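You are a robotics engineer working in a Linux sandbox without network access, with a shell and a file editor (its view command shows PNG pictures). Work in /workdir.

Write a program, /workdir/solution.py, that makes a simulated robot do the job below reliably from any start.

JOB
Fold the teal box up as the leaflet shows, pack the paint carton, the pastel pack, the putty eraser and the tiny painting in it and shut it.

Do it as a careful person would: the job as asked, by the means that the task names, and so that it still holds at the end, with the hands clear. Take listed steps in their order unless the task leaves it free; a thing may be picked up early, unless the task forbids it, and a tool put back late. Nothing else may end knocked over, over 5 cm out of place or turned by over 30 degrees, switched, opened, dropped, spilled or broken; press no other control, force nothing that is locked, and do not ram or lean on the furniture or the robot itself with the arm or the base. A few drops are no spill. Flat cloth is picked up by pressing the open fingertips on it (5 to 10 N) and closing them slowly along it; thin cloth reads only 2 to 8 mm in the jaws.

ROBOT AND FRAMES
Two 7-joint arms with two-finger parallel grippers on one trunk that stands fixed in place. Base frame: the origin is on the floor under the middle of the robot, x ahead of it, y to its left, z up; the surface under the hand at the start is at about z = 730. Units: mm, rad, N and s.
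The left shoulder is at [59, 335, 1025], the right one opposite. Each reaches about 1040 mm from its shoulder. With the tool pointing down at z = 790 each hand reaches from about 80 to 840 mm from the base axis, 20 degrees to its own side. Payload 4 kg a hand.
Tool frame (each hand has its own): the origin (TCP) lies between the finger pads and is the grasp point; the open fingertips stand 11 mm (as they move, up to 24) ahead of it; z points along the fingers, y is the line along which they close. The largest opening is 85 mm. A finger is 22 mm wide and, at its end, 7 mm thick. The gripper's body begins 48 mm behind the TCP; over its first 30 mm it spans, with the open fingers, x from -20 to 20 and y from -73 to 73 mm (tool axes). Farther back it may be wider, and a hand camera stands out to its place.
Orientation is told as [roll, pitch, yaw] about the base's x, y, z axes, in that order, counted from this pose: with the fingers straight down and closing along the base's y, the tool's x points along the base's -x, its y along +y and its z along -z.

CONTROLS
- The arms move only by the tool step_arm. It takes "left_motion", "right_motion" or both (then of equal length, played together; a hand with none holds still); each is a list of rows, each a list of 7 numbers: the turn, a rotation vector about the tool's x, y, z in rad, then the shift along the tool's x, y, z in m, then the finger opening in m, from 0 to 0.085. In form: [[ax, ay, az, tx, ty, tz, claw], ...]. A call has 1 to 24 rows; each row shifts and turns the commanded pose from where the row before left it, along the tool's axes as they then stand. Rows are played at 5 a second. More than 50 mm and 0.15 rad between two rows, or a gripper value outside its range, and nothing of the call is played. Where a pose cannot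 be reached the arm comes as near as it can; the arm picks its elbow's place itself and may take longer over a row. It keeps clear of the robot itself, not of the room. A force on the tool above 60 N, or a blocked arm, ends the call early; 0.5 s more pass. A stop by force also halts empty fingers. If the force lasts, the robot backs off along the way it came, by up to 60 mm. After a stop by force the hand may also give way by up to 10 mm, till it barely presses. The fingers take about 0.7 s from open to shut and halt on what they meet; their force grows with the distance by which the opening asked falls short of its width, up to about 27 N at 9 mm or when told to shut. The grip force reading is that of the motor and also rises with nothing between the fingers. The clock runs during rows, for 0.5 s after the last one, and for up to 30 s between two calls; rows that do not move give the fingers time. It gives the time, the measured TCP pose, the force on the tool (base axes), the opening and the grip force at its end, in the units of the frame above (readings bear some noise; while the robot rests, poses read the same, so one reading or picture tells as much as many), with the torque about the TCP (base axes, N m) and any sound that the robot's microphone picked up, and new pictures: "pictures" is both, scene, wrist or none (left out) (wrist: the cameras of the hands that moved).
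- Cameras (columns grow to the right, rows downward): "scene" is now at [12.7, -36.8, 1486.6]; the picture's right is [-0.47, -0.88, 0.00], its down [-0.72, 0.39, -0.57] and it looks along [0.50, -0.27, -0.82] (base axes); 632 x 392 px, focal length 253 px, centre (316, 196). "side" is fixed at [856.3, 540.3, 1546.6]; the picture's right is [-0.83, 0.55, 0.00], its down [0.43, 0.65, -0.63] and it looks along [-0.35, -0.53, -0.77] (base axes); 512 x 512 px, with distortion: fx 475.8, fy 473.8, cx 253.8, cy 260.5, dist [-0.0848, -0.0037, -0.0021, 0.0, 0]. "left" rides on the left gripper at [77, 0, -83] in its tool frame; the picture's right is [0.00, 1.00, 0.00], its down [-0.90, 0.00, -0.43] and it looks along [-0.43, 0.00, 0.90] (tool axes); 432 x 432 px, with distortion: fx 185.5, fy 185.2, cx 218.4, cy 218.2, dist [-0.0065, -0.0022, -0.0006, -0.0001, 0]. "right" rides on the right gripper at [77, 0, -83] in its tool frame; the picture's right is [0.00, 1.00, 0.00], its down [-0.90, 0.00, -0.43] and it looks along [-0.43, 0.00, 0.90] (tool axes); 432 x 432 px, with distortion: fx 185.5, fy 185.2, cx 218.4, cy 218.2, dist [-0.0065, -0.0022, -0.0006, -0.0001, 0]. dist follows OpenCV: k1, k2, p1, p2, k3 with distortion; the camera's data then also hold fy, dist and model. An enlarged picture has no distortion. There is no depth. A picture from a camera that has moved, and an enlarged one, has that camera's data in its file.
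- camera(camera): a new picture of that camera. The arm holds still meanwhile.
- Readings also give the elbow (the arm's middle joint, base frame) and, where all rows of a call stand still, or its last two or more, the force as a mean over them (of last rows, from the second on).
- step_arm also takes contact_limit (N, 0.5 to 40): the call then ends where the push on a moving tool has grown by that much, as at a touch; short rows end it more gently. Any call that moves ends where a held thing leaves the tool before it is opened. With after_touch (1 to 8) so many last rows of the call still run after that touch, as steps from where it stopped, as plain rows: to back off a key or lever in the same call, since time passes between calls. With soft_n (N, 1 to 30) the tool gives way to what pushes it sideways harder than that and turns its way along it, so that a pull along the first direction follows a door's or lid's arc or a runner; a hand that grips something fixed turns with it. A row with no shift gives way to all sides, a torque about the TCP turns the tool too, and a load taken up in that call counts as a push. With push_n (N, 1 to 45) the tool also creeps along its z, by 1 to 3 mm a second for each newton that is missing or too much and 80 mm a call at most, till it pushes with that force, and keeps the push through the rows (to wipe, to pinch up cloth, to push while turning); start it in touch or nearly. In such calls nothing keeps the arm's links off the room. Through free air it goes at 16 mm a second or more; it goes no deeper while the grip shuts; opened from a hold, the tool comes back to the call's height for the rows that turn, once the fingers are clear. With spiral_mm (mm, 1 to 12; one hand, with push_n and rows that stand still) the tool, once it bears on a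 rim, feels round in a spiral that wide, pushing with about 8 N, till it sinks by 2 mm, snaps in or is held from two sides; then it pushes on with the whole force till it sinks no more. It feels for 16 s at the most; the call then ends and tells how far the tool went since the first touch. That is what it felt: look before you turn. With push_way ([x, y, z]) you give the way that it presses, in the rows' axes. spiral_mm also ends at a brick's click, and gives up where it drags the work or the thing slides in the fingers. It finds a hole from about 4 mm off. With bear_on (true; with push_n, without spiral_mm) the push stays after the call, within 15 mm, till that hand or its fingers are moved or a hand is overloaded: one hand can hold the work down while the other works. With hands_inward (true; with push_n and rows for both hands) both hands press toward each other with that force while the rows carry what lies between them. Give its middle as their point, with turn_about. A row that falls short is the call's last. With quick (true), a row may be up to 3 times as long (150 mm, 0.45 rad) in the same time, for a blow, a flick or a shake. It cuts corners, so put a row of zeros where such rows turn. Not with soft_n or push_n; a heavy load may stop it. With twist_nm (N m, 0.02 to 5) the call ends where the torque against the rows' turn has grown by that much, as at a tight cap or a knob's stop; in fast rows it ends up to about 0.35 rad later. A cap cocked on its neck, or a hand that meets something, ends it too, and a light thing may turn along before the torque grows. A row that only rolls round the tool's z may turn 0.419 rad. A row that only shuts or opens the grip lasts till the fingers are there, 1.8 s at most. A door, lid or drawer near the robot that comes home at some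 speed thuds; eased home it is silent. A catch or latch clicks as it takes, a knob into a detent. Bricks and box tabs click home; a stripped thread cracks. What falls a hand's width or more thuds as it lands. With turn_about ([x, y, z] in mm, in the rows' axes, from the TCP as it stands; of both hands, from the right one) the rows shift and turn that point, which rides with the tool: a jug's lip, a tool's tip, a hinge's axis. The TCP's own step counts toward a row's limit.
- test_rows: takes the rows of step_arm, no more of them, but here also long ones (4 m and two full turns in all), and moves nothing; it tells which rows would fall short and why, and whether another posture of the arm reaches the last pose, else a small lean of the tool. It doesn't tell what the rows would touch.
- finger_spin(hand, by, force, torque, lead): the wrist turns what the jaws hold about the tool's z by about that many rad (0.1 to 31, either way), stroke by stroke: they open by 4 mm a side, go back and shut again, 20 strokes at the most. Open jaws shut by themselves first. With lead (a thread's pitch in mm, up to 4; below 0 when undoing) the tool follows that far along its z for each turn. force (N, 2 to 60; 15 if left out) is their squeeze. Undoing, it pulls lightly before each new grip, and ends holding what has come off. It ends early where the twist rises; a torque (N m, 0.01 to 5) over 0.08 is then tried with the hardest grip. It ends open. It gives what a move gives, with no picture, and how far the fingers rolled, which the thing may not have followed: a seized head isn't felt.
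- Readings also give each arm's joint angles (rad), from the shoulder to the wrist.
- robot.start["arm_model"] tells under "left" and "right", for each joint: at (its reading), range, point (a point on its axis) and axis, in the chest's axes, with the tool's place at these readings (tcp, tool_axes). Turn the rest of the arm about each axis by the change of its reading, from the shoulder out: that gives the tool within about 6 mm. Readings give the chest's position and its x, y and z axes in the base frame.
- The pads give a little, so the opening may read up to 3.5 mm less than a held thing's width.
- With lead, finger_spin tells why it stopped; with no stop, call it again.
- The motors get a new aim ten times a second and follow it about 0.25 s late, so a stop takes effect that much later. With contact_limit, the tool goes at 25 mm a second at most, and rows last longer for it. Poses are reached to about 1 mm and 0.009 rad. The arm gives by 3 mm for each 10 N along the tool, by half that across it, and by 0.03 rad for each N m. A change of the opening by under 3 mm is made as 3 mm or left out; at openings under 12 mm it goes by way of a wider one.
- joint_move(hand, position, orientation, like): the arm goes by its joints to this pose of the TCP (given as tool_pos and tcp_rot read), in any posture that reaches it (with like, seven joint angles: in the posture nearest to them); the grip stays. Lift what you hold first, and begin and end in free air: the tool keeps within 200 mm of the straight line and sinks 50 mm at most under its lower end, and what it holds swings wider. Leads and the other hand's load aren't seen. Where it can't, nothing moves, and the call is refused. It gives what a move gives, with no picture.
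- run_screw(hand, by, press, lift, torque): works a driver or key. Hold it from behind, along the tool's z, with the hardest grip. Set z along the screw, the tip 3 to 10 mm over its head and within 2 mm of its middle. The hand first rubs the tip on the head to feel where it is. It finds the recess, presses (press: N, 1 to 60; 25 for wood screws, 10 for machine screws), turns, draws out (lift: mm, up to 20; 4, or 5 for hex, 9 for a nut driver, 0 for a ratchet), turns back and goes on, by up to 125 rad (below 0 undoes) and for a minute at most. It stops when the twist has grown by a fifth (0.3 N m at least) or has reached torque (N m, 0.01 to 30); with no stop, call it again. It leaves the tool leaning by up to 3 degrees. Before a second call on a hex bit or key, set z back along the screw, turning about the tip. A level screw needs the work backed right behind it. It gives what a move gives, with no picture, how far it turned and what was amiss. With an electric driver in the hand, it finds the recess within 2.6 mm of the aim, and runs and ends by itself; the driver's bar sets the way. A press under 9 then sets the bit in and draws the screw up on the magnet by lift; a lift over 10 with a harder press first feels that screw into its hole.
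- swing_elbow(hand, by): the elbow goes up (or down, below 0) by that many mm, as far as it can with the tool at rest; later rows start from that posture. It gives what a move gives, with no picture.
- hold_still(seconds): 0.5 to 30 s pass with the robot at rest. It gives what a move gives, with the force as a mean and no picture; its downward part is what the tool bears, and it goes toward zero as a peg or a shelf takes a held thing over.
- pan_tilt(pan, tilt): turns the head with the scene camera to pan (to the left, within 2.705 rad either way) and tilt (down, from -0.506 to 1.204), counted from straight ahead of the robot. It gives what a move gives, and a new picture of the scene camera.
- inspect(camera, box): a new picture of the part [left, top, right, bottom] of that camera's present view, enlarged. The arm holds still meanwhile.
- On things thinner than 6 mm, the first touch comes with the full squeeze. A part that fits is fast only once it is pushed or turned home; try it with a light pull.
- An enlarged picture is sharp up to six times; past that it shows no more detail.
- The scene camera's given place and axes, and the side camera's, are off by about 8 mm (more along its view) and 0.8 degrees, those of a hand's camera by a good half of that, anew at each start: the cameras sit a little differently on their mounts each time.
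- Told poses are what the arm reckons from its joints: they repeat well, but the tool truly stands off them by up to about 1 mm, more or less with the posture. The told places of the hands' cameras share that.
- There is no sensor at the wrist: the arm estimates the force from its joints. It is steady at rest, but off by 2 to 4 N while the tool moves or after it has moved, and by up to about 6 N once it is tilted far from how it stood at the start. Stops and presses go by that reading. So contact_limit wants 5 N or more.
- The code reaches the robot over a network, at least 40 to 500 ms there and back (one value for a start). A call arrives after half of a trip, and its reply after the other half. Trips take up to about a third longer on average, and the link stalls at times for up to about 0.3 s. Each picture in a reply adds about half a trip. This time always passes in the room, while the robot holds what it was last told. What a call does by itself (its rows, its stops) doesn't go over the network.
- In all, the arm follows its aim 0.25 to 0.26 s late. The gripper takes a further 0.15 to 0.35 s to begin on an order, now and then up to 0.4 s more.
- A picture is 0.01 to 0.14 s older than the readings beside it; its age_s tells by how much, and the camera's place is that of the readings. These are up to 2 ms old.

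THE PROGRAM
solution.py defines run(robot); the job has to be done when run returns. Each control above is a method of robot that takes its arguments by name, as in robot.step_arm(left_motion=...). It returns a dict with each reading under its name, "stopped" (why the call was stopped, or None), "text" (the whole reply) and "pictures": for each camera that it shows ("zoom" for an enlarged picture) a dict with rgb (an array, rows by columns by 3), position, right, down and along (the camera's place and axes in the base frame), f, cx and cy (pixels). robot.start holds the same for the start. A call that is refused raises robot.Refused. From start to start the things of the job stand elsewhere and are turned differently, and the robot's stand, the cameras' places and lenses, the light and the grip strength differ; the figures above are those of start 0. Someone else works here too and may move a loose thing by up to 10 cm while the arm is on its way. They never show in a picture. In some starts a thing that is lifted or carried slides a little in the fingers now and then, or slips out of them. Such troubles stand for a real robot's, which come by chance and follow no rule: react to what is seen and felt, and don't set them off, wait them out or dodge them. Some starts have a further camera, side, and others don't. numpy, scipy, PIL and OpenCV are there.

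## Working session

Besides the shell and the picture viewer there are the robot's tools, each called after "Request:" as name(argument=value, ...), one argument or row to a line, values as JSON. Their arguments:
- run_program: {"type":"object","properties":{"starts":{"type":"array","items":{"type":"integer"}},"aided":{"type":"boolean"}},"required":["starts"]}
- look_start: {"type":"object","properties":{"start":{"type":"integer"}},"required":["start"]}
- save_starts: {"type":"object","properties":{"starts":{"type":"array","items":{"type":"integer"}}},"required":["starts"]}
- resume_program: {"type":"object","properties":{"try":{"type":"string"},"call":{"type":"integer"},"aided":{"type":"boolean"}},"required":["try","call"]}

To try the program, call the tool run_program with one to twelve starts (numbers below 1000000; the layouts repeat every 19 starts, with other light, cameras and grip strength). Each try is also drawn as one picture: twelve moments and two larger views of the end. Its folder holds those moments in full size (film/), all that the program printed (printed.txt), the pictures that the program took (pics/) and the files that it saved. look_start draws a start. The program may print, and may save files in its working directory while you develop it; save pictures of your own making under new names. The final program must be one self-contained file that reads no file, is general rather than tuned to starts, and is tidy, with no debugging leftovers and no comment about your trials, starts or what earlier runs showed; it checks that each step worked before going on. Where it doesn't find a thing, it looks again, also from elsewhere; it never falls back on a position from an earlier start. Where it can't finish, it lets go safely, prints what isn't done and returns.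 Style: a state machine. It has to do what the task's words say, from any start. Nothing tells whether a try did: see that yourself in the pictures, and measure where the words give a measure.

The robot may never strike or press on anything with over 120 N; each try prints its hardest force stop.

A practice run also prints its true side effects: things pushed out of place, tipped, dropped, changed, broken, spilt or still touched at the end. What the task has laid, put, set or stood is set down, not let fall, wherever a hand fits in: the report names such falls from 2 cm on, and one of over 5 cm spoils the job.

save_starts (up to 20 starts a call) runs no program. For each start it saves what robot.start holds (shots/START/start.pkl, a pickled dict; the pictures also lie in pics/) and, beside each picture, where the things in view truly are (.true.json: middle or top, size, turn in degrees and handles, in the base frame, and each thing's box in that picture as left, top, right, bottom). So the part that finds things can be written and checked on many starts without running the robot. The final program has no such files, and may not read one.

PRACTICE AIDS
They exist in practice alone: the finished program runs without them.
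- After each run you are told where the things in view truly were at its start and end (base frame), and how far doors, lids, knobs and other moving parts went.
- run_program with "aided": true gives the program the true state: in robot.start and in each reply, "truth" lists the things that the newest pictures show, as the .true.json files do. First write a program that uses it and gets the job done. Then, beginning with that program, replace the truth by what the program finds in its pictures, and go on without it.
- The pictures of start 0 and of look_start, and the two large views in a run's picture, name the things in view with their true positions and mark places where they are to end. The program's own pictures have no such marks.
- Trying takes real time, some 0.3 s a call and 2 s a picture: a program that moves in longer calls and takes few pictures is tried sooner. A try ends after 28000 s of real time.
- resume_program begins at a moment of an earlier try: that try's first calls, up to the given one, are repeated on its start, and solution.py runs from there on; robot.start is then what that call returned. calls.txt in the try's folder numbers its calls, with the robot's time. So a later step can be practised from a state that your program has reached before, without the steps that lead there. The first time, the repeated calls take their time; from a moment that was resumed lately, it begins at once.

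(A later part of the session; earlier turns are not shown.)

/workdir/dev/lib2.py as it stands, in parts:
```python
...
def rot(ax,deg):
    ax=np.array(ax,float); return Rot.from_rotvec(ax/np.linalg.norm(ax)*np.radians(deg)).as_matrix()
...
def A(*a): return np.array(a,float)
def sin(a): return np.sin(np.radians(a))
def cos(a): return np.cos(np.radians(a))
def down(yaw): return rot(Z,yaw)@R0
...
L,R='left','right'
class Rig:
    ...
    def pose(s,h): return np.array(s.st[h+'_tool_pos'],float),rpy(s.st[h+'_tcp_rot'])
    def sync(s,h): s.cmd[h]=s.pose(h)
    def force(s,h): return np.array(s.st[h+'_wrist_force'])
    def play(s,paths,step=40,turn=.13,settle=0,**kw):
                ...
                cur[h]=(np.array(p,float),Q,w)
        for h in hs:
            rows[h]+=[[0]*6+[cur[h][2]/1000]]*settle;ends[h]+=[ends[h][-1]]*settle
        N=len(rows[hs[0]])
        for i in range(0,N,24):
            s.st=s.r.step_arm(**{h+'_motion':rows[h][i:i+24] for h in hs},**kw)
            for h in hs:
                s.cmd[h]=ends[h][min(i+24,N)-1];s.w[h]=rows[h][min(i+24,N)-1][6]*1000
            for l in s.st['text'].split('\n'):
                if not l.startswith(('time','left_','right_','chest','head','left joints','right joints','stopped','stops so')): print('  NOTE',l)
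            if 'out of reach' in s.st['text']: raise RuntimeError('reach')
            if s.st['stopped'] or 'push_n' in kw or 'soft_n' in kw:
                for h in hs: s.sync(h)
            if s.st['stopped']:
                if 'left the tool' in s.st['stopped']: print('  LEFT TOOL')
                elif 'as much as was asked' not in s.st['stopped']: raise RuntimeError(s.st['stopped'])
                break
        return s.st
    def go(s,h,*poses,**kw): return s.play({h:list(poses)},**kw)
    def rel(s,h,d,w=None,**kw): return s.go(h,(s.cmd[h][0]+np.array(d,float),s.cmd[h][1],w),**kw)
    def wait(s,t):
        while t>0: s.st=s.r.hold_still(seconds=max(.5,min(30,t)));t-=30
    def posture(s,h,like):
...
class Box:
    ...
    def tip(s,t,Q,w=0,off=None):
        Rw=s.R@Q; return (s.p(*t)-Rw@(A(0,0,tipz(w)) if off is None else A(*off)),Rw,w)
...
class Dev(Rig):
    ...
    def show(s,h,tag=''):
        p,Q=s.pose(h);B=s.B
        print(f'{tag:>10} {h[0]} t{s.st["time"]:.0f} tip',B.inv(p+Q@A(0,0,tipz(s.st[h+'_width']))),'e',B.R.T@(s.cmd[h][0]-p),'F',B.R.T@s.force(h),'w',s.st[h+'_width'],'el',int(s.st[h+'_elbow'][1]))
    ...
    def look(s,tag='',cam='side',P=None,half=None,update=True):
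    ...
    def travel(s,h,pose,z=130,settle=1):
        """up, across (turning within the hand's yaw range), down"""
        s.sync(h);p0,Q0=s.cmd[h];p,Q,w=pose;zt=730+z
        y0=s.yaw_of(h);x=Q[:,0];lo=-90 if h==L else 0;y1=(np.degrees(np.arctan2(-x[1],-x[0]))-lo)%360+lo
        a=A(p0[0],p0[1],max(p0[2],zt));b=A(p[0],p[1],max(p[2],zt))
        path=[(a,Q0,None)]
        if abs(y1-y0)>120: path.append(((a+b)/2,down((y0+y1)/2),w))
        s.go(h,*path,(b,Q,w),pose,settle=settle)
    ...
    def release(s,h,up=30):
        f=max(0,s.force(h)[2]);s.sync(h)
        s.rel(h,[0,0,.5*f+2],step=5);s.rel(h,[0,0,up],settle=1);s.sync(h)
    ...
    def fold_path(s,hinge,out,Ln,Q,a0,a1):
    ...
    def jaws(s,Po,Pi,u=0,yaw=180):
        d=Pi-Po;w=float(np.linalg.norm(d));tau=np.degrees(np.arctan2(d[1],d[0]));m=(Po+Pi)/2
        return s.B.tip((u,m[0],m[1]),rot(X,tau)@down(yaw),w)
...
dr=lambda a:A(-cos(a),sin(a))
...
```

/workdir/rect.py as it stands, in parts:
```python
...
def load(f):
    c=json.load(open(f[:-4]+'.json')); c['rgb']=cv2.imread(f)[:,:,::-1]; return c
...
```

View /workdir/runs/025_start0/film.png

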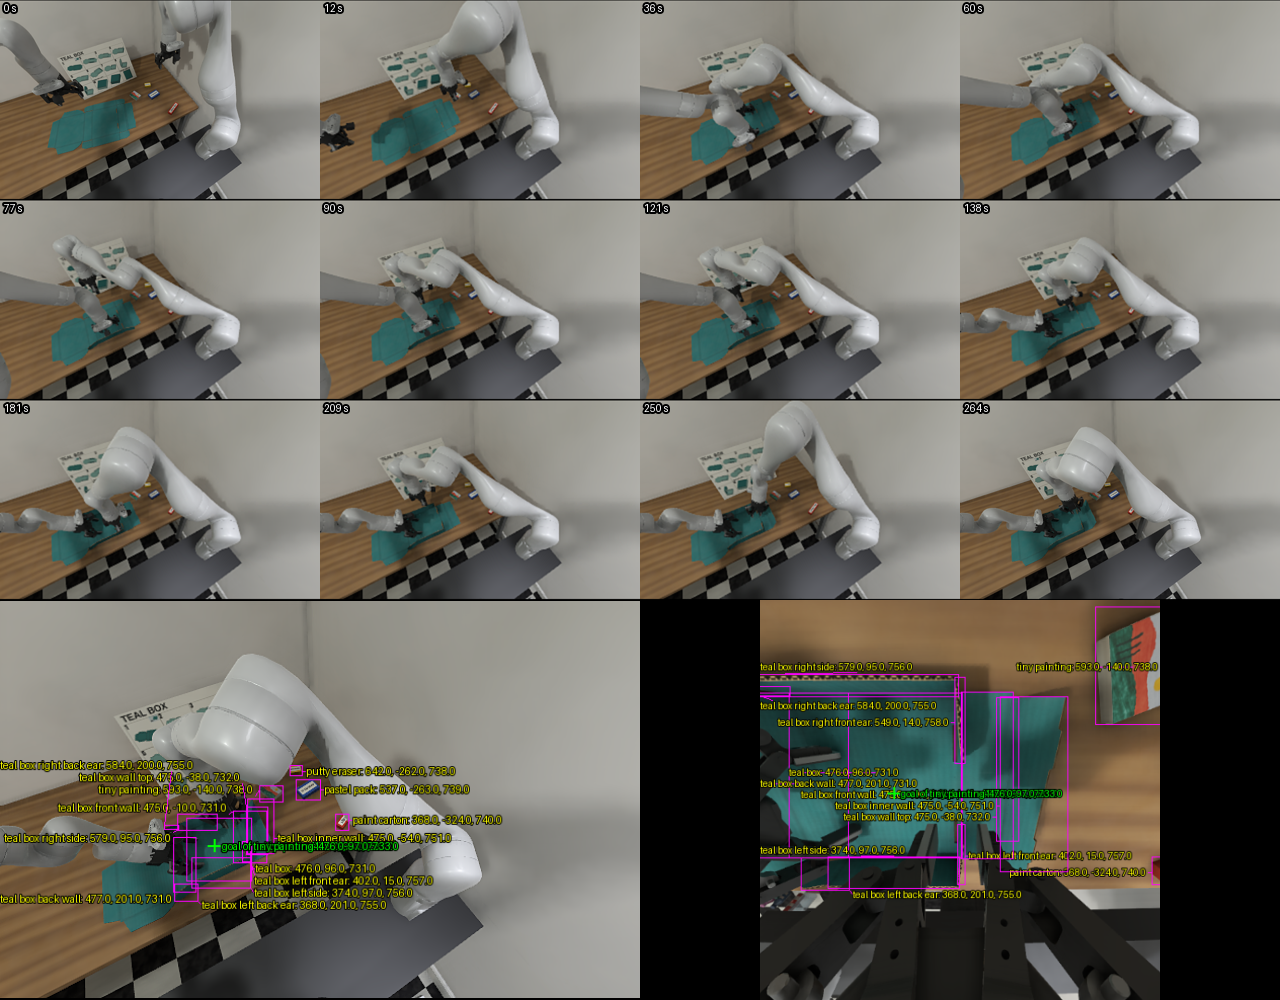

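```bash
cd /workdir; cut -c1-110 runs/025_start0/calls.txt | sed -n 68,100p
```

```text
68 180.8 s hold_still
69 181.1 s camera
70 183.6 s step_arm
71 184.8 s step_arm
72 185.1 s camera
73 187.3 s step_arm
74 189.5 s step_arm
75 195.2 s hold_still
76 196.6 s step_arm
77 197.7 s step_arm
78 197.9 s camera
79 201.0 s step_arm
80 203.2 s step_arm
81 208.9 s hold_still
82 210.3 s step_arm
83 211.4 s step_arm
84 211.7 s camera
85 215.8 s step_arm
86 218.6 s joint_move
87 220.3 s step_arm
88 221.7 s step_arm
89 223.2 s step_arm
90 224.4 s step_arm
91 225.5 s step_arm
92 226.7 s step_arm
93 227.8 s step_arm
94 231.2 s step_arm
95 231.4 s camera
96 235.3 s step_arm
97 235.6 s camera
98 237.8 s step_arm
99 240.8 s step_arm
100 241.0 s camera
```

```bash
cd /workdir; cat >> dev/lib2.py <<'EOF'
def chain2(F,W,I,r):
    return A(-81.6,1.5)+48.1*dr(F)+6.8*dr(F+W)+r*dr(F+W+I)+1.5*dr(F+W+I-90)
def front2(g,N=12):
    B=g.B;Q=down(180);d=B.R@-Y;f0=g.force(R)
    g.go(R,B.tip((0,-150,3),Q),step=8,settle=1)
    for i in range(8):
        f=(g.force(R)-f0)@d
        if f>N: break
        g.rel(R,-d*np.clip((N+1-f)*.5,1.5,4),settle=1)
    g.show(R,'pushed');g.look(update=False)
    p0=g.cmd[R][0];r=55-(g.pose(R)[0]-p0)@d
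    for as_ in([5,10,15,20,25],[30,35,40,45,50]):
        g.go(R,*[(p0+d*r*(cos(a)-1)+Z*r*sin(a),g.cmd[R][1],0) for a in as_],step=5,settle=1);g.show(R);g.look('lift',update=False)
    g.go(R,*g.fold_path((0,-81.6),(0,-1),50,Q,50,89),step=6,settle=1);g.show(R);g.wait(3);g.look('FW up',update=False)
    g.go(R,B.tip((0,-135,35),Q),B.tip((0,-135,70),Q),settle=1);g.look('rest')
def roll(g):
    B=g.B;tau=30;c=A(cos(tau),sin(tau));P=[]
    for F,I,w,t in[(45,45,0,12),(60,52,15,7),(72,62,36,5),(82,72,42,2),(90,82,42,0)]:
        Pi=chain2(F,I/10,I,29)-t*c;P.append(g.jaws(Pi-c*max(w,1e-3),Pi))
    g.go(R,P[0],settle=1);g.show(R)
    g.go(R,*P[1:],step=6,settle=1);g.show(R);g.look('up',update=False)
    r=32
    for Ts in([95,105,115],[125,135],[145,155]):
        g.go(R,*[g.jaws(A(-83.1,np.interp(T,[90,115,160],[43,36,20])),chain2(90,max(10,T-100),min(T-10,100),r)) for T in Ts],step=3,turn=.04,settle=2);g.show(R);g.look(str(Ts[-1]),update=False)
    g.go(R,B.tip((0,-74,14),down(180),18),step=3,settle=2);g.show(R);g.look('low',update=False)
    g.go(R,B.tip((0,-78,14),down(180),0),settle=4);g.show(R);g.look('pinch',P=(0,-70,30),half=45)
    g.rel(R,[0,0,0],w=30,settle=2);g.look('open');g.rel(R,[0,0,70]);g.look('free',P=(0,-70,30),half=45)
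EOF
cat > dev/e13.py <<'EOF'
def run(robot):
    g=Dev(robot);B=g.B;g.look('start')
    front2(g);roll(g)
EOF
cat dev/lib2.py dev/e13.py > solution.py
```

```text
(no output)
```

Request:
resume_program(
  try="025_start0",
  call=96,
  aided=true,
)

```text
start 0: the program ran to its end; ended at 282 s after 36 calls; force stops 0; side effects: set box is still touched; picture: runs/026_start0/film.png
truly, at the start (base frame, mm): teal box middle [501.0, 105.0, 731.0], turned -13.0 degrees; paint carton middle [368.0, -324.0, 740.0], turned 117.0 degrees; teal box inside top [501.0, 107.0, 733.0], turned -13.0 degrees; pastel pack middle [537.0, -263.0, 739.0], turned 101.0 degrees; putty eraser middle [642.0, -262.0, 738.0], turned -108.0 degrees; tiny painting middle [593.0, -140.0, 738.0], turned -158.0 degrees; teal box back wall middle [524.0, 208.0, 731.0], turned to -0.0 degrees (shut 90.0, open 0.0); teal box right back ear middle [646.0, 181.0, 731.0], turned to 0.0 degrees (shut 90.0, open 0.0); teal box left back ear middle [401.0, 235.0, 731.0], turned to 0.0 degrees (shut 90.0, open 0.0); teal box lid middle [546.0, 307.0, 731.0], turned to 0.0 degrees (shut 90.0, open 0.0); teal box right side middle [624.0, 78.0, 731.0], turned to 0.0 degrees (shut 90.0, open 0.0); teal box left side middle [378.0, 132.0, 731.0], turned to 0.0 degrees (shut 90.0, open 0.0); teal box front wall middle [478.0, 2.0, 731.0], turned to -0.0 degrees (shut 90.0, open 0.0); teal box right lid wing middle [659.0, 285.0, 731.0], turned to 0.0 degrees (shut 90.0, open 0.0); teal box left lid wing middle [434.0, 335.0, 731.0], turned to 0.0 degrees (shut 90.0, open 0.0); teal box wall top middle [472.0, -25.0, 731.0], turned to -0.0 degrees (shut 90.0, open 0.0)
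truly, at the end (base frame, mm): teal box middle [476.0, 96.0, 731.0], turned -1.0 degrees; paint carton middle [368.0, -324.0, 740.0], turned 117.0 degrees; teal box inside top [476.0, 98.0, 733.0], turned -1.0 degrees; pastel pack middle [537.0, -263.0, 739.0], turned 101.0 degrees; putty eraser middle [642.0, -262.0, 738.0], turned -108.0 degrees; tiny painting middle [593.0, -140.0, 738.0], turned -158.0 degrees; teal box back wall middle [477.0, 202.0, 731.0], turned to 0.3 degrees (shut 90.0, open 0.0); teal box inner wall middle [475.0, -46.0, 755.0], turned to 77.5 degrees (shut 90.0, open 0.0); teal box right front ear middle [550.0, 14.0, 758.0], turned to 85.2 degrees (shut 90.0, open 0.0); teal box front wall middle [475.0, -10.0, 731.0], turned to -0.0 degrees (shut 90.0, open 0.0); teal box left front ear middle [402.0, 15.0, 757.0], turned to 84.3 degrees (shut 90.0, open 0.0); teal box left side middle [374.0, 97.0, 756.0], turned to 87.7 degrees (shut 90.0, open 0.0); teal box right side middle [579.0, 95.0, 756.0], turned to 85.7 degrees (shut 90.0, open 0.0); teal box right back ear middle [585.0, 200.0, 755.0], turned to -8.7 degrees (shut 90.0, open 0.0); teal box left back ear middle [369.0, 201.0, 755.0], turned to -13.1 degrees (shut 90.0, open 0.0); teal box wall top middle [475.0, -37.0, 732.0], turned to 0.2 degrees (shut 90.0, open 0.0)
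truly, parts that move: teal box back wall turns from 90 (shut) to 0 (open) degrees: -0 at the start, -0 to 0.3 on the way, 0.3 at the end; teal box right back ear turns from 90 (shut) to 0 (open) degrees: 0 at the start, -8.8 to 0 on the way, -8.7 at the end; teal box left back ear turns from 90 (shut) to 0 (open) degrees: 0 at the start, -13.2 to 0 on the way, -13.1 at the end; teal box lid turns from 90 (shut) to 0 (open) degrees: 0 at the start, -0.2 to 0 on the way, -0.2 at the end; teal box right side turns from 90 (shut) to 0 (open) degrees: 0 at the start, 0 to 92 on the way, 85.7 at the end; teal box left side turns from 90 (shut) to 0 (open) degrees: 0 at the start, 0 to 92 on the way, 87.7 at the end; teal box front wall turns from 90 (shut) to 0 (open) degrees: -0 at the start, -0.2 to 5 on the way, -0 at the end; teal box right lid wing turns from 90 (shut) to 0 (open) degrees: 0 at the start, 0 to 0 on the way, 0 at the end
     start t235 box [475.8  95.8] -0.6 tilt 0 IW=48 WT=2 LS=88 RS=86 RB=-9 LB=-13 LF=84 RF=85
    pushed r t246 tip [   2.7 -140.7    4.2] e [-2.8  8.6 -1.2] F [ -1.2 -12.4   6.8] w 0.0 el -72
           t246 box [475.8  95.8] -0.6 tilt 0 IW=129 WT=8
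           r t248 tip [   0.9 -128.7   21.7] e [-1.   1.2  0.9] F [ 0.2 -3.1 -0.5] w 0.0 el -75
      lift t248 box [475.8  95.8] -0.6 tilt 0 IW=122 WT=6 FW=4
           r t250 tip [   1.2 -115.5   39.2] e [-1.3  0.2 -0.7] F [-0.7 -1.8  0.2] w 0.0 el -71
      lift t250 box [475.8  95.8] -0.6 tilt 0 IW=118 FW=5
           r t255 tip [  1.4 -96.1  33.5] e [-1.5  0.  -0. ] F [-0.3 -0.7  1.2] w 0.0 el -62
     FW up t258 box [475.8  95.8] -0.6 tilt 0 IW=132 WT=8 FW=3
      rest t260 box [476.2  96. ] -0.6 tilt 0 IW=78 WT=0 FW=-0
           r t262 tip [   1.5 -129.3   63. ] e [-1.4 -0.3  0.7] F [0.8 1.7 1.2] w 0.0 el -229
           r t266 tip [  1.7 -69.4  47. ] e [-1.7 -0.3  0.2] F [0.5 1.1 0.9] w 42.0 el -189
        up t266 box [476.2  96. ] -0.6 tilt 0 
           r t269 tip [  1.6 -66.9  40.3] e [-1.6  0.2 -0.3] F [-0.6  1.8  0.5] w 34.1 el -105
       115 t269 box [476.2  96. ] -0.6 tilt 0 
           r t271 tip [  1.2 -68.2  31.3] e [-1.3 -0.3  0. ] F [-0.9  0.3  1.3] w 30.0 el -85
       135 t271 box [476.2  96. ] -0.6 tilt 0 
           r t274 tip [  1.5 -72.   23.2] e [-1.5 -0.2  0.2] F [-1.2  0.9  0.8] w 22.0 el -82
       155 t274 box [476.2  96. ] -0.6 tilt 0 
           r t276 tip [  1.9 -73.6  13.8] e [-1.9 -0.4  0.2] F [-0.2  1.3  0.1] w 17.9 el -45
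       low t276 box [476.2  96. ] -0.6 tilt 0 
           r t278 tip [  1.3 -78.   13.8] e [-1.2  0.   0.2] F [-0.3  2.5 -0.1] w 0.0 el -47
     pinch t278 box [476.2  95.8] -0.6 tilt 0 
      open t280 box [476.2  95.8] -0.6 tilt 0 
      free t282 box [476.2  95.8] -0.6 tilt 0
```

```bash
cd /workdir; cat >> dev/lib2.py <<'EOF'
def front2(g):
    B=g.B;Q=down(180)
    g.go(R,B.tip((0,-195,70),Q),B.tip((0,-146,70),Q,70),settle=3)
    g.go(R,B.tip((0,-146,12),Q,70),settle=1)
    g.go(R,B.tip((0,-139,12),Q,40),B.tip((0,-136.5,12),Q,15),B.tip((0,-136.5,12),Q,0),settle=4);g.show(R);g.look('pinched',update=False)
    def at(F):
        t=np.interp(F,[0,30,60],[0,0,20]);h=A(-81.6,1.5)+54.9*dr(F)+10.5*dr(90+t)
        return B.tip((0,h[0],h[1]),rot(X,-t)@Q)
    for Fs in([5,10,15],[20,25,30],[40,50,60]):
        g.go(R,*[at(F) for F in Fs],step=5,settle=1);g.show(R);g.look('lift',update=False)
    g.rel(R,[0,0,0],w=50,settle=3);g.look('let go',update=False);g.go(R,B.tip((0,-130,100),Q,50),B.tip((0,-165,100),Q,0),B.tip((0,-165,5),Q,0),settle=1);g.look('rest')
    g.go(R,*g.fold_path((0,-81.6),(0,-1),50,Q,20,89),step=6,settle=1);g.show(R);g.wait(3);g.look('FW up',update=False)
    g.go(R,B.tip((0,-135,35),Q),B.tip((0,-135,70),Q),settle=1);g.look('rest')
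EOF
cat dev/lib2.py dev/e13.py > solution.py
```

```text
(no output)
```

Request:
resume_program(
  try="025_start0",
  call=96,
  aided=true,
)

```text
start 0: the program ran to its end; ended at 289 s after 37 calls; force stops 0; side effects: set box is still touched; picture: runs/027_start0/film.png
truly, at the start (base frame, mm): teal box middle [501.0, 105.0, 731.0], turned -13.0 degrees; paint carton middle [368.0, -324.0, 740.0], turned 117.0 degrees; teal box inside top [501.0, 107.0, 733.0], turned -13.0 degrees; pastel pack middle [537.0, -263.0, 739.0], turned 101.0 degrees; putty eraser middle [642.0, -262.0, 738.0], turned -108.0 degrees; tiny painting middle [593.0, -140.0, 738.0], turned -158.0 degrees; teal box back wall middle [524.0, 208.0, 731.0], turned to -0.0 degrees (shut 90.0, open 0.0); teal box right back ear middle [646.0, 181.0, 731.0], turned to 0.0 degrees (shut 90.0, open 0.0); teal box left back ear middle [401.0, 235.0, 731.0], turned to 0.0 degrees (shut 90.0, open 0.0); teal box lid middle [546.0, 307.0, 731.0], turned to 0.0 degrees (shut 90.0, open 0.0); teal box right side middle [624.0, 78.0, 731.0], turned to 0.0 degrees (shut 90.0, open 0.0); teal box left side middle [378.0, 132.0, 731.0], turned to 0.0 degrees (shut 90.0, open 0.0); teal box front wall middle [478.0, 2.0, 731.0], turned to -0.0 degrees (shut 90.0, open 0.0); teal box right lid wing middle [659.0, 285.0, 731.0], turned to 0.0 degrees (shut 90.0, open 0.0); teal box left lid wing middle [434.0, 335.0, 731.0], turned to 0.0 degrees (shut 90.0, open 0.0); teal box wall top middle [472.0, -25.0, 731.0], turned to -0.0 degrees (shut 90.0, open 0.0)
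truly, at the end (base frame, mm): teal box middle [477.0, 96.0, 731.0], turned 0.0 degrees; paint carton middle [368.0, -324.0, 740.0], turned 117.0 degrees; teal box inside top [477.0, 98.0, 733.0], turned 0.0 degrees; pastel pack middle [537.0, -263.0, 739.0], turned 101.0 degrees; putty eraser middle [642.0, -262.0, 738.0], turned -108.0 degrees; tiny painting middle [593.0, -140.0, 738.0], turned -158.0 degrees; teal box inner wall middle [476.0, 5.0, 787.0], turned to 72.8 degrees (shut 90.0, open 0.0); teal box back wall middle [477.0, 202.0, 732.0], turned to 0.4 degrees (shut 90.0, open 0.0); teal box wall top middle [476.0, -15.0, 773.0], turned to 27.5 degrees (shut 90.0, open 0.0); teal box front wall middle [476.0, 0.0, 751.0], turned to 52.2 degrees (shut 90.0, open 0.0); teal box left front ear middle [403.0, 16.0, 757.0], turned to 85.6 degrees (shut 90.0, open 0.0); teal box right front ear middle [550.0, 15.0, 758.0], turned to 85.3 degrees (shut 90.0, open 0.0); teal box left side middle [374.0, 97.0, 756.0], turned to 87.7 degrees (shut 90.0, open 0.0); teal box right side middle [580.0, 96.0, 756.0], turned to 85.8 degrees (shut 90.0, open 0.0); teal box left back ear middle [369.0, 201.0, 755.0], turned to -13.1 degrees (shut 90.0, open 0.0); teal box right back ear middle [585.0, 201.0, 755.0], turned to -8.7 degrees (shut 90.0, open 0.0)
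truly, parts that move: teal box back wall turns from 90 (shut) to 0 (open) degrees: -0 at the start, -0 to 0.4 on the way, 0.4 at the end; teal box right back ear turns from 90 (shut) to 0 (open) degrees: 0 at the start, -8.8 to 0 on the way, -8.7 at the end; teal box left back ear turns from 90 (shut) to 0 (open) degrees: 0 at the start, -13.2 to 0 on the way, -13.1 at the end; teal box lid turns from 90 (shut) to 0 (open) degrees: 0 at the start, 0 to 0 on the way, 0 at the end; teal box right side turns from 90 (shut) to 0 (open) degrees: 0 at the start, 0 to 87.7 on the way, 85.8 at the end; teal box left side turns from 90 (shut) to 0 (open) degrees: 0 at the start, 0 to 87.7 on the way, 87.7 at the end; teal box front wall turns from 90 (shut) to 0 (open) degrees: -0 at the start, -0 to 90.7 on the way, 52.2 at the end; teal box right lid wing turns from 90 (shut) to 0 (open) degrees: 0 at the start, 0 to 0 on the way, 0 at the end
     start t235 box [475.8  95.8] -0.6 tilt 0 IW=48 WT=2 LS=88 RS=86 RB=-9 LB=-13 LF=84 RF=85
           r t242 tip [   1.1 -136.6   12.9] e [-1.2  0.1 -1. ] F [-1.6 -0.1  2.2] w 3.2 el -77
   pinched t242 box [475.8  95.8] -0.6 tilt 0 IW=82 WT=7
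           r t244 tip [   1.  -134.7   25.5] e [-1.1  0.1  0.6] F [-0.6 -0.  -0.4] w 3.2 el -78
      lift t244 box [475.8  95.8] -0.6 tilt 0 IW=68 FW=14
           r t246 tip [   1.3 -129.7   38.4] e [-1.3  0.5  1. ] F [ 0.4 -1.1 -2.9] w 3.2 el -80
      lift t246 box [475.8  95.8] -0.6 tilt 0 IW=56 WT=5 FW=29
           r t249 tip [   1.1 -105.1   58.6] e [-1.1 -0.3  0.2] F [ 0.2 -0.6 -1.9] w 2.9 el -3
      lift t249 box [475.8  95.8] -0.6 tilt 0 IW=46 WT=4 FW=61 LS=86 LF=86
    let go t252 box [475.8  95.8] -0.6 tilt 0 IW=53 FW=37
      rest t254 box [475.8  95.8] -0.6 tilt 0 IW=78 WT=5 FW=1
           r t260 tip [  2.1 -95.9  52.4] e [ -2.1   0.1 -18.9] F [-9.7 -8.2 34.8] w 0.0 el -67
     FW up t264 box [475.8  95.8] -0.6 tilt 0 IW=74 WT=7 FW=80 LF=88 RF=88
      rest t265 box [476.6  96.6] -0.3 tilt 0 IW=55 WT=2 FW=42 LF=86 RF=85
           r t268 tip [   0.8 -129.6   64.1] e [-0.8 -0.1 -0.4] F [-0.7  1.4  1.5] w 0.0 el -222
           r t271 tip [  1.3 -69.8  48.4] e [-1.2 -0.  -1.2] F [-0.3 -1.4  2.3] w 42.0 el -189
        up t271 box [476.6  96.6] -0.3 tilt 0 IW=80 WT=6 FW=90 LF=90 RF=90
           r t274 tip [  1.6 -66.   42.7] e [-1.5 -0.6 -2.6] F [-1.6 -0.6  5.1] w 34.5 el -107
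       115 t274 box [476.6  96.6] -0.3 tilt 0 IW=98 WT=9 FW=90 RF=90
  LEFT TOOL
           r t277 tip [  2.1 -68.3  35.6] e [0. 0. 0.] F [0.1 0.8 3. ] w 30.4 el -85
       135 t277 box [476.6  96.6] -0.3 tilt 0 IW=114 WT=10
           r t279 tip [  2.  -70.8  30.1] e [-1.8 -1.1 -6.5] F [ 0.6  1.1 13.1] w 25.2 el -86
       155 t279 box [476.6  96.6] -0.3 tilt 0 IW=124 WT=14 RS=85
           r t282 tip [  2.2 -73.2  23.2] e [-2.  -0.6 -9.1] F [-0.9 -0.6 16.8] w 20.4 el -49
       low t282 box [476.6  96.6] -0.3 tilt 0 IW=125 WT=31 LS=87 RS=87
           r t284 tip [  2.1 -78.2  16. ] e [-1.9  0.2 -2.2] F [2.4 1.  6.3] w 10.4 el -47
     pinch t284 box [476.6  96.4] -0.3 tilt 0 IW=124 WT=55 LS=87 RS=87
      open t287 box [476.6  96.4] -0.3 tilt 0 IW=114 WT=45 FW=89
      free t289 box [476.6  96.4] -0.3 tilt 0 IW=73 WT=28 FW=52 RS=86 LF=86 RF=85
```

```bash
cd /workdir; cut -c1-110 runs/027_start0/calls.txt | tail -9
cat > dev/e14.py <<'EOF'
def run(robot):
    g=Dev(robot);B=g.B;g.look('start');g.w[L]=85;g.w[R]=0
    g.release(L);Q=rot(Y,-30)@down(0)
    g.go(L,(g.cmd[L][0]+A(-100,0,80),g.cmd[L][1],0));g.go(L,B.tip((-100,0,100),Q),B.tip((-70,-77,80),Q),B.tip((-60,-77,64),Q),settle=1)
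    g.rel(L,[0,0,-12],contact_limit=5);g.show(L)
    for i in range(6):
        g.play({L:[(g.cmd[L][0]-3*Z,g.cmd[L][1],0)],R:[(g.cmd[R][0]-1.5*Z,g.cmd[R][1],0)]},settle=2);g.show(L);g.show(R);g.look(update=False)
        if g.force(L)[2]>35: break
    g.wait(10);g.look('held',update=False)
    g.release(L);g.look('L off',update=False)
    g.sync(R);g.rel(R,[0,0,0],w=30,settle=2);g.look('open');g.rel(R,[0,0,70]);g.look('free',P=(0,-70,30),half=45)
EOF
cat dev/lib2.py dev/e14.py > solution.py
```

```text
125 279.6 s camera
126 281.7 s step_arm
127 281.9 s camera
128 284.3 s step_arm
129 284.6 s inspect
130 287.2 s step_arm
131 287.5 s camera
132 288.9 s step_arm
133 289.1 s inspect
```

Request:
resume_program(
  try="027_start0",
  call=128,
  aided=true,
)

```text
start 0: the program ran to its end; ended at 324 s after 27 calls; force stops 0; side effects: none; picture: runs/028_start0/film.png
truly, at the start (base frame, mm): teal box middle [501.0, 105.0, 731.0], turned -13.0 degrees; paint carton middle [368.0, -324.0, 740.0], turned 117.0 degrees; teal box inside top [501.0, 107.0, 733.0], turned -13.0 degrees; pastel pack middle [537.0, -263.0, 739.0], turned 101.0 degrees; putty eraser middle [642.0, -262.0, 738.0], turned -108.0 degrees; tiny painting middle [593.0, -140.0, 738.0], turned -158.0 degrees; teal box back wall middle [524.0, 208.0, 731.0], turned to -0.0 degrees (shut 90.0, open 0.0); teal box right back ear middle [646.0, 181.0, 731.0], turned to 0.0 degrees (shut 90.0, open 0.0); teal box left back ear middle [401.0, 235.0, 731.0], turned to 0.0 degrees (shut 90.0, open 0.0); teal box lid middle [546.0, 307.0, 731.0], turned to 0.0 degrees (shut 90.0, open 0.0); teal box right side middle [624.0, 78.0, 731.0], turned to 0.0 degrees (shut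 90.0, open 0.0); teal box left side middle [378.0, 132.0, 731.0], turned to 0.0 degrees (shut 90.0, open 0.0); teal box front wall middle [478.0, 2.0, 731.0], turned to -0.0 degrees (shut 90.0, open 0.0); teal box right lid wing middle [659.0, 285.0, 731.0], turned to 0.0 degrees (shut 90.0, open 0.0); teal box left lid wing middle [434.0, 335.0, 731.0], turned to 0.0 degrees (shut 90.0, open 0.0); teal box wall top middle [472.0, -25.0, 731.0], turned to -0.0 degrees (shut 90.0, open 0.0)
truly, at the end (base frame, mm): teal box middle [476.0, 97.0, 732.0], turned 0.0 degrees; paint carton middle [368.0, -324.0, 740.0], turned 117.0 degrees; teal box inside top [476.0, 99.0, 733.0], turned 0.0 degrees; pastel pack middle [537.0, -263.0, 739.0], turned 101.0 degrees; putty eraser middle [642.0, -262.0, 738.0], turned -108.0 degrees; tiny painting middle [593.0, -140.0, 738.0], turned -158.0 degrees; teal box wall top middle [476.0, 19.0, 780.0], turned to 78.3 degrees (shut 90.0, open 0.0); teal box inner wall middle [476.0, 22.0, 757.0], turned to 100.6 degrees (shut 90.0, open 0.0); teal box front wall middle [476.0, 15.0, 756.0], turned to 89.5 degrees (shut 90.0, open 0.0); teal box left front ear middle [403.0, 19.0, 756.0], turned to 89.6 degrees (shut 90.0, open 0.0); teal box right front ear middle [548.0, 18.0, 756.0], turned to 89.6 degrees (shut 90.0, open 0.0); teal box left side middle [374.0, 98.0, 756.0], turned to 88.8 degrees (shut 90.0, open 0.0); teal box right side middle [578.0, 97.0, 756.0], turned to 88.8 degrees (shut 90.0, open 0.0); teal box left back ear middle [368.0, 202.0, 755.0], turned to -13.1 degrees (shut 90.0, open 0.0); teal box back wall middle [476.0, 203.0, 732.0], turned to -0.0 degrees (shut 90.0, open 0.0); teal box right back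 ear middle [582.0, 202.0, 755.0], turned to -8.7 degrees (shut 90.0, open 0.0)
truly, parts that move: teal box back wall turns from 90 (shut) to 0 (open) degrees: -0 at the start, -1 to 0.4 on the way, -0 at the end; teal box right back ear turns from 90 (shut) to 0 (open) degrees: 0 at the start, -8.8 to 0 on the way, -8.7 at the end; teal box left back ear turns from 90 (shut) to 0 (open) degrees: 0 at the start, -13.2 to 0 on the way, -13.1 at the end; teal box lid turns from 90 (shut) to 0 (open) degrees: 0 at the start, 0 to 0 on the way, 0 at the end; teal box right side turns from 90 (shut) to 0 (open) degrees: 0 at the start, 0 to 88.8 on the way, 88.8 at the end; teal box left side turns from 90 (shut) to 0 (open) degrees: 0 at the start, 0 to 88.8 on the way, 88.8 at the end; teal box front wall turns from 90 (shut) to 0 (open) degrees: -0 at the start, -0 to 90.7 on the way, 89.5 at the end; teal box right lid wing turns from 90 (shut) to 0 (open) degrees: 0 at the start, 0 to 0 on the way, 0 at the end
     start t284 box [476.6  96.4] -0.3 tilt 0 IW=124 WT=55 FW=91 RF=90 LF=90 LS=87 RS=87 RB=-9 LB=-13
           l t295 tip [-60.2 -77.1  59.2] e [0. 0. 0.] F [ 0.  -1.2  1.2] w 0.0 el 99
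           l t296 tip [-59.9 -77.7  58.7] e [-0.2  0.6 -2.5] F [-0.6 -0.3  6.9] w 0.0 el 98
           r t296 tip [  0.4 -77.8  15.1] e [ 1.5 -0.1 -0.4] F [-0.7  1.4  5.4] w 9.2 el -48
           t296 box [476.6  96.4] -0.3 tilt 0 IW=120 WT=60 BW=-0
           l t298 tip [-59.9 -78.   58.3] e [-0.2  0.8 -5.1] F [-1.4  0.2 12.8] w 0.0 el 96
           r t298 tip [  0.4 -77.8  15.1] e [ 1.5 -0.1 -1.9] F [-0.9  0.8  7.6] w 9.2 el -49
           t298 box [476.6  96.4] -0.3 tilt 0 
           l t300 tip [-59.5 -78.2  58.1] e [-0.5  1.  -7.8] F [-2.7  0.4 19.1] w 0.0 el 95
           r t300 tip [  0.5 -77.9  15. ] e [ 1.4  0.  -3.3] F [-2.4  0.3  9.4] w 9.2 el -49
           t300 box [476.6  96.4] -0.3 tilt 0 
           l t301 tip [-59.4 -78.1  57.9] e [ -0.5   0.9 -10.6] F [-2.3 -0.6 26.2] w 0.0 el 94
           r t301 tip [  0.6 -77.8  15. ] e [ 1.3 -0.1 -4.8] F [-2.5 -0.  12.6] w 9.2 el -49
           t301 box [476.6  96.4] -0.3 tilt 0 
           l t303 tip [-59.4 -78.3  57.7] e [ -0.5   1.  -13.4] F [-2.8  0.1 32.9] w 0.0 el 92
           r t303 tip [  0.6 -77.9  14.9] e [ 1.3  0.  -6.2] F [-3.  -0.9 14.8] w 9.2 el -49
           t303 box [476.6  96.4] -0.3 tilt 1 IW=118 WT=62
           l t305 tip [-59.2 -78.2  57.4] e [ -0.7   0.9 -16.1] F [-3.6  0.4 37. ] w 0.0 el 91
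           r t305 tip [  0.7 -77.6  14.8] e [ 1.2 -0.3 -7.6] F [-4.3 -1.6 18.2] w 9.2 el -48
           t305 box [476.6  96.4] -0.3 tilt 1 IW=114 WT=66
      held t316 box [476.6  96.4] -0.3 tilt 1 IW=101 WT=80 LS=89 RS=89
     L off t319 box [476.6  96.4] -0.3 tilt 0 BW=-0
      open t322 box [475.8  97.4] -0.2 tilt 0 WT=78
      free t323 box [475.8  97.4] -0.2 tilt 0
```

```bash
cd /workdir; ls runs/028_start0 runs/028_start0/pics | tail -22; tail -14 runs/028_start0/calls.txt; grep -il click -r runs/028_start0 | head
```

```text
160_side.json
160_side.png
168_side.json
168_side.png
170_side.json
170_side.png
172_side.json
172_side.png
174_side.json
174_side.png
176_side.json
176_side.png
179_side.json
179_side.png
181_side.json
181_side.png
184_side.json
184_side.png
187_side.json
187_side.png
189_zoom.json
189_zoom.png
142 301.7 s camera
143 303.1 s step_arm
144 303.4 s camera
145 304.9 s step_arm
146 305.1 s camera
147 316.0 s hold_still
148 316.2 s camera
149 317.9 s step_arm
150 319.0 s step_arm
151 319.3 s camera
152 321.6 s step_arm
153 321.8 s camera
154 323.1 s step_arm
155 323.3 s inspect
```

View /workdir/runs/028_start0/film.png

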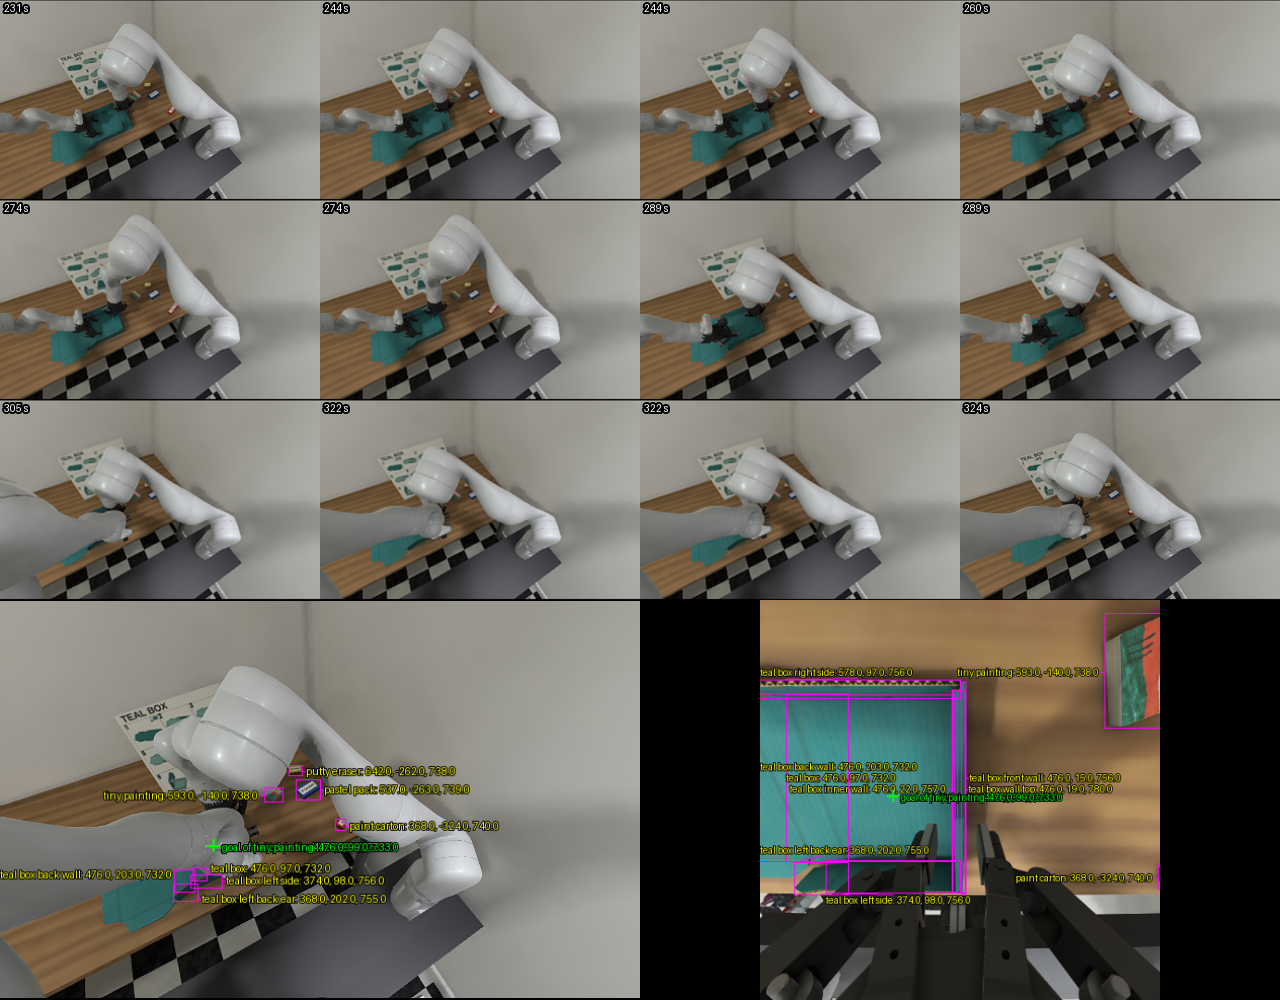

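```bash
cd /workdir
python3 - <<'EOF'
import re
s=open('/workdir/dev/lib2.py').read()
s=s.replace("""        while t>0: s.st=s.r.hold_still(seconds=max(.5,min(30,t)));t-=30""","""        while t>0: s.st=s.r.hold_still(seconds=max(.5,min(30,t)));t-=30;s.notes()
    def notes(s):
        for l in s.st['text'].split('\\n'):
            if not l.startswith(('time','left_','right_','chest','head','left joints','right joints','stopped','stops so')): print('  NOTE',l)""")
s=s.replace("""            for l in s.st['text'].split('\\n'):
                if not l.startswith(('time','left_','right_','chest','head','left joints','right joints','stopped','stops so')): print('  NOTE',l)
            if 'out of""","""            s.notes()
            if 'out of""")
open('/workdir/dev/lib2.py','w').write(s)
EOF
cat > dev/e15.py <<'EOF'
def run(robot):
    g=Dev(robot);B=g.B;g.look('start');g.w[L]=0;g.w[R]=0
    for i in range(4): g.wait(2.5);g.look('held',update=False)
    g.release(L);g.rel(L,[-60,60,60])
    g.sync(R);g.rel(R,[0,0,0],w=30,settle=2);g.look('open');g.rel(R,[0,0,70]);g.look('free',P=(0,-70,30),half=45)
    g.go(R,B.tip((0,-72,62),down(180)),settle=3);g.rel(R,[0,0,-12],contact_limit=5);g.show(R)
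    for i in range(6):
        g.rel(R,[0,0,-3],settle=2);g.show(R);g.look(update=False)
        if g.force(R)[2]>40: break
    g.wait(10);g.look('held');g.release(R);g.look('free')
    g.go(R,B.tip((0,-60,120),down(90)),settle=2);g.look('in',cam=R,P=(50,-76,3),half=50)
EOF
cat dev/lib2.py dev/e15.py > solution.py
```

```text
(no output)
```

Request:
resume_program(
  try="028_start0",
  call=145,
  aided=true,
)

```text
start 0: the program ran to its end; ended at 360 s after 37 calls; force stops 0; side effects: none; picture: runs/029_start0/film.png
truly, at the start (base frame, mm): teal box middle [501.0, 105.0, 731.0], turned -13.0 degrees; paint carton middle [368.0, -324.0, 740.0], turned 117.0 degrees; teal box inside top [501.0, 107.0, 733.0], turned -13.0 degrees; pastel pack middle [537.0, -263.0, 739.0], turned 101.0 degrees; putty eraser middle [642.0, -262.0, 738.0], turned -108.0 degrees; tiny painting middle [593.0, -140.0, 738.0], turned -158.0 degrees; teal box back wall middle [524.0, 208.0, 731.0], turned to -0.0 degrees (shut 90.0, open 0.0); teal box right back ear middle [646.0, 181.0, 731.0], turned to 0.0 degrees (shut 90.0, open 0.0); teal box left back ear middle [401.0, 235.0, 731.0], turned to 0.0 degrees (shut 90.0, open 0.0); teal box lid middle [546.0, 307.0, 731.0], turned to 0.0 degrees (shut 90.0, open 0.0); teal box right side middle [624.0, 78.0, 731.0], turned to 0.0 degrees (shut 90.0, open 0.0); teal box left side middle [378.0, 132.0, 731.0], turned to 0.0 degrees (shut 90.0, open 0.0); teal box front wall middle [478.0, 2.0, 731.0], turned to -0.0 degrees (shut 90.0, open 0.0); teal box right lid wing middle [659.0, 285.0, 731.0], turned to 0.0 degrees (shut 90.0, open 0.0); teal box left lid wing middle [434.0, 335.0,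 731.0], turned to 0.0 degrees (shut 90.0, open 0.0); teal box wall top middle [472.0, -25.0, 731.0], turned to -0.0 degrees (shut 90.0, open 0.0)
truly, at the end (base frame, mm): teal box middle [476.0, 93.0, 732.0], turned 0.0 degrees; paint carton middle [368.0, -324.0, 740.0], turned 117.0 degrees; teal box inside top [476.0, 95.0, 733.0], turned 0.0 degrees; pastel pack middle [537.0, -263.0, 739.0], turned 101.0 degrees; putty eraser middle [642.0, -262.0, 738.0], turned -108.0 degrees; tiny painting middle [593.0, -140.0, 738.0], turned -158.0 degrees; teal box wall top middle [476.0, 14.0, 780.0], turned to 80.3 degrees (shut 90.0, open 0.0); teal box inner wall middle [476.0, 18.0, 757.0], turned to 98.7 degrees (shut 90.0, open 0.0); teal box front wall middle [476.0, 11.0, 756.0], turned to 89.5 degrees (shut 90.0, open 0.0); teal box left front ear middle [403.0, 15.0, 756.0], turned to 89.6 degrees (shut 90.0, open 0.0); teal box right front ear middle [549.0, 14.0, 756.0], turned to 89.6 degrees (shut 90.0, open 0.0); teal box left side middle [375.0, 93.0, 756.0], turned to 88.9 degrees (shut 90.0, open 0.0); teal box right side middle [578.0, 92.0, 756.0], turned to 88.9 degrees (shut 90.0, open 0.0); teal box left back ear middle [369.0, 198.0, 755.0], turned to -13.1 degrees (shut 90.0, open 0.0); teal box back wall middle [477.0, 199.0, 732.0], turned to -0.0 degrees (shut 90.0, open 0.0); teal box right back ear middle [583.0, 197.0, 755.0], turned to -8.6 degrees (shut 90.0, open 0.0)
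truly, parts that move: teal box back wall turns from 90 (shut) to 0 (open) degrees: -0 at the start, -1 to 0.4 on the way, -0 at the end; teal box right back ear turns from 90 (shut) to 0 (open) degrees: 0 at the start, -8.7 to 0 on the way, -8.6 at the end; teal box left back ear turns from 90 (shut) to 0 (open) degrees: 0 at the start, -13.1 to 0 on the way, -13.1 at the end; teal box lid turns from 90 (shut) to 0 (open) degrees: 0 at the start, 0 to 0 on the way, 0 at the end; teal box right side turns from 90 (shut) to 0 (open) degrees: 0 at the start, 0 to 88.9 on the way, 88.9 at the end; teal box left side turns from 90 (shut) to 0 (open) degrees: 0 at the start, 0 to 88.9 on the way, 88.9 at the end; teal box front wall turns from 90 (shut) to 0 (open) degrees: -0 at the start, -0 to 90.7 on the way, 89.5 at the end; teal box right lid wing turns from 90 (shut) to 0 (open) degrees: 0 at the start, 0 to 0 on the way, 0 at the end
     start t305 box [475.4  97.6] -0.3 tilt 1 IW=114 WT=66 FW=90 LF=90 RF=90 LS=88 RS=88 BW=-1 LB=-13 RB=-9
      held t308 box [475.4  97.6] -0.3 tilt 1 IW=108 WT=72
      held t312 box [475.4  97.6] -0.3 tilt 1 IW=104 WT=76
      held t316 box [475.4  97.6] -0.3 tilt 1 IW=101 WT=80
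      held t319 box [475.4  97.6] -0.3 tilt 1 
      open t326 box [476.2  97.4] -0.2 tilt 0 WT=79 BW=-0
      free t328 box [476.2  97.4] -0.2 tilt 0 
           r t331 tip [ -1.  -71.4  51.6] e [0. 0. 0.] F [-1.5  0.3  2. ] w 0.0 el -55
           r t332 tip [ -0.8 -71.3  50.4] e [-0.2 -0.1 -1.8] F [-1.6  1.9  4.1] w 0.0 el -56
           t332 box [476.2  97.4] -0.2 tilt 0 
           r t334 tip [ -1.6 -71.7  46.2] e [ 0.6  0.3 -0.6] F [-1.3  0.9  4.3] w 0.0 el -55
           t334 box [476.2  97.4] -0.2 tilt 0 
           r t336 tip [ -1.6 -71.6  46.1] e [ 0.6  0.2 -3.5] F [-3.   0.1  9.6] w 0.0 el -55
           t336 box [476.2  97.4] -0.2 tilt 0 
           r t337 tip [ -1.3 -70.6  46.1] e [ 0.3 -0.8 -6.5] F [-4.4 -0.6 14.6] w 0.0 el -55
           t337 box [476.2  97.4] -0.2 tilt 0 FW=90
           r t339 tip [ -1.2 -70.5  46. ] e [ 0.3 -0.9 -9.4] F [-5.  -1.5 19.6] w 0.0 el -55
           t339 box [476.2  97.4] -0.2 tilt 0 
           r t341 tip [ -1.1 -70.4  45.9] e [  0.2  -1.  -12.3] F [-6.6 -2.6 24.7] w 0.0 el -55
           t341 box [476.2  97.4] -0.2 tilt 0 
      held t352 box [476.8  94.2] 0.0 tilt 0 IW=99 WT=80
      free t355 box [476.4  92.8] -0.3 tilt 0 FW=90
        in t359 box [476.4  92.8] -0.3 tilt 0
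```

```bash
cd /workdir; ls runs/029_start0/pics | tail -4; python3 -c "
import pickle;d=pickle.load(open('shots/0/start.pkl','rb'));print(list(d.keys()));print(d['text'][-900:] if 'text' in d else '')"; grep -h NOTE runs/*/printed.txt | sort | uniq -c | sort -rn | cut -c1-200 | head
```

```text
217_side.json
217_side.png
219_zoom.json
219_zoom.png
['stopped', 'text', 'time', 'left_tool_pos', 'left_tcp_rot', 'left_wrist_force', 'left_wrist_torque', 'left_width', 'left_gripper_force', 'left_joint angles', 'left_elbow', 'right_tool_pos', 'right_tcp_rot', 'right_wrist_force', 'right_wrist_torque', 'right_width', 'right_gripper_force', 'right_joint angles', 'right_elbow', 'chest position', 'chest axes', 'head pan, tilt', 'pictures', 'arm_model']
time: 0.0
left_tool_pos: [516.2, 170.2, 994.9]
left_tcp_rot: [0.0, 0.0, 0.002]
left_wrist_force: [0.0, 0.0, 0.0]
left_wrist_torque: [0.0, 0.0, 0.0]
left_width: 85.2
left_gripper_force: 0.1
left_joint angles: [-0.244, 0.677, -1.061, 1.408, 0.588, 1.395, 2.318]
left_elbow: [309.0, 400.9, 1355.9]
right_tool_pos: [518.9, -352.4, 991.0]
right_tcp_rot: [0.0, 0.0, 0.0]
right_wrist_force: [0.0, 0.0, 0.0]
right_wrist_torque: [0.0, 0.0, 0.0]
right_width: 85.2
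right_gripper_force: 0.0
right_joint angles: [0.532, 0.503, 0.908, 1.553, -0.407, 1.285, -2.71]
right_elbow: [243.1, -231.9, 1390.9]
chest position: [-0.1, -0.0, 1024.6]
chest axes: [[1.0, 0.0, 0.0], [0.0, 1.0, 0.0], [0.0, 0.0, 1.0]]
head pan, tilt: [-0.492, 0.963]
     19   NOTE stops so far: 1, the hardest at 60 N
      9   NOTE hardest press of base, trunk or arm so far: 69 N
      1   NOTE the right upper arm leant on something, up to 69 N
      1   NOTE the right upper arm leant on something, up to 43 N
      1   NOTE the right upper arm leant on something, up to 29 N
      1   NOTE right hand out of reach, approached as far as the arm can: row 1 (row 1: joint 6, 7 at its end (1 is at the shoulder); short by 18.0 mm and 0.0 rad)
```

View /workdir/runs/029_start0/pics/219_zoom.png

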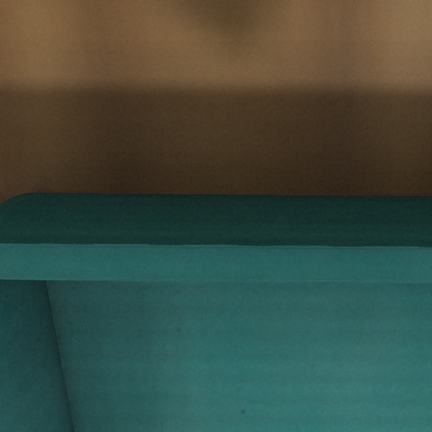

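```bash
cd /workdir; cut -c1-110 runs/029_start0/calls.txt | sed -n 154,163p
cat > dev/e15.py <<'EOF'
def run(robot):
    g=Dev(robot);B=g.B;g.look('start');g.w[L]=0;g.w[R]=0
    def peek():
        g.travel(L,B.tip((-40,-20,40),rot(X,-45)@down(-45)),z=120);g.look('in',cam=L,P=(-57,-74,3),half=40);g.travel(L,B.tip((-170,60,120),down(0)))
    g.rel(R,[0,-100,50],w=0);peek()
    g.travel(R,B.tip((0,-77,62),down(90)));g.rel(R,[0,0,-12],contact_limit=5);g.show(R)
    for i in range(8):
        g.rel(R,[0,0,-4],settle=2);g.show(R);g.look(update=False)
        if g.force(R)[2]>42: break
    g.wait(10);g.look('held');print(g.st['text']);g.release(R);g.look('free')
    g.rel(R,[0,-100,50]);peek()
EOF
cat dev/lib2.py dev/e15.py > solution.py
```

```text
154 319.6 s camera
155 321.2 s step_arm
156 322.4 s step_arm
157 323.9 s step_arm
158 326.2 s step_arm
159 326.4 s camera
160 327.7 s step_arm
161 328.0 s inspect
162 329.6 s step_arm
163 331.0 s step_arm
```

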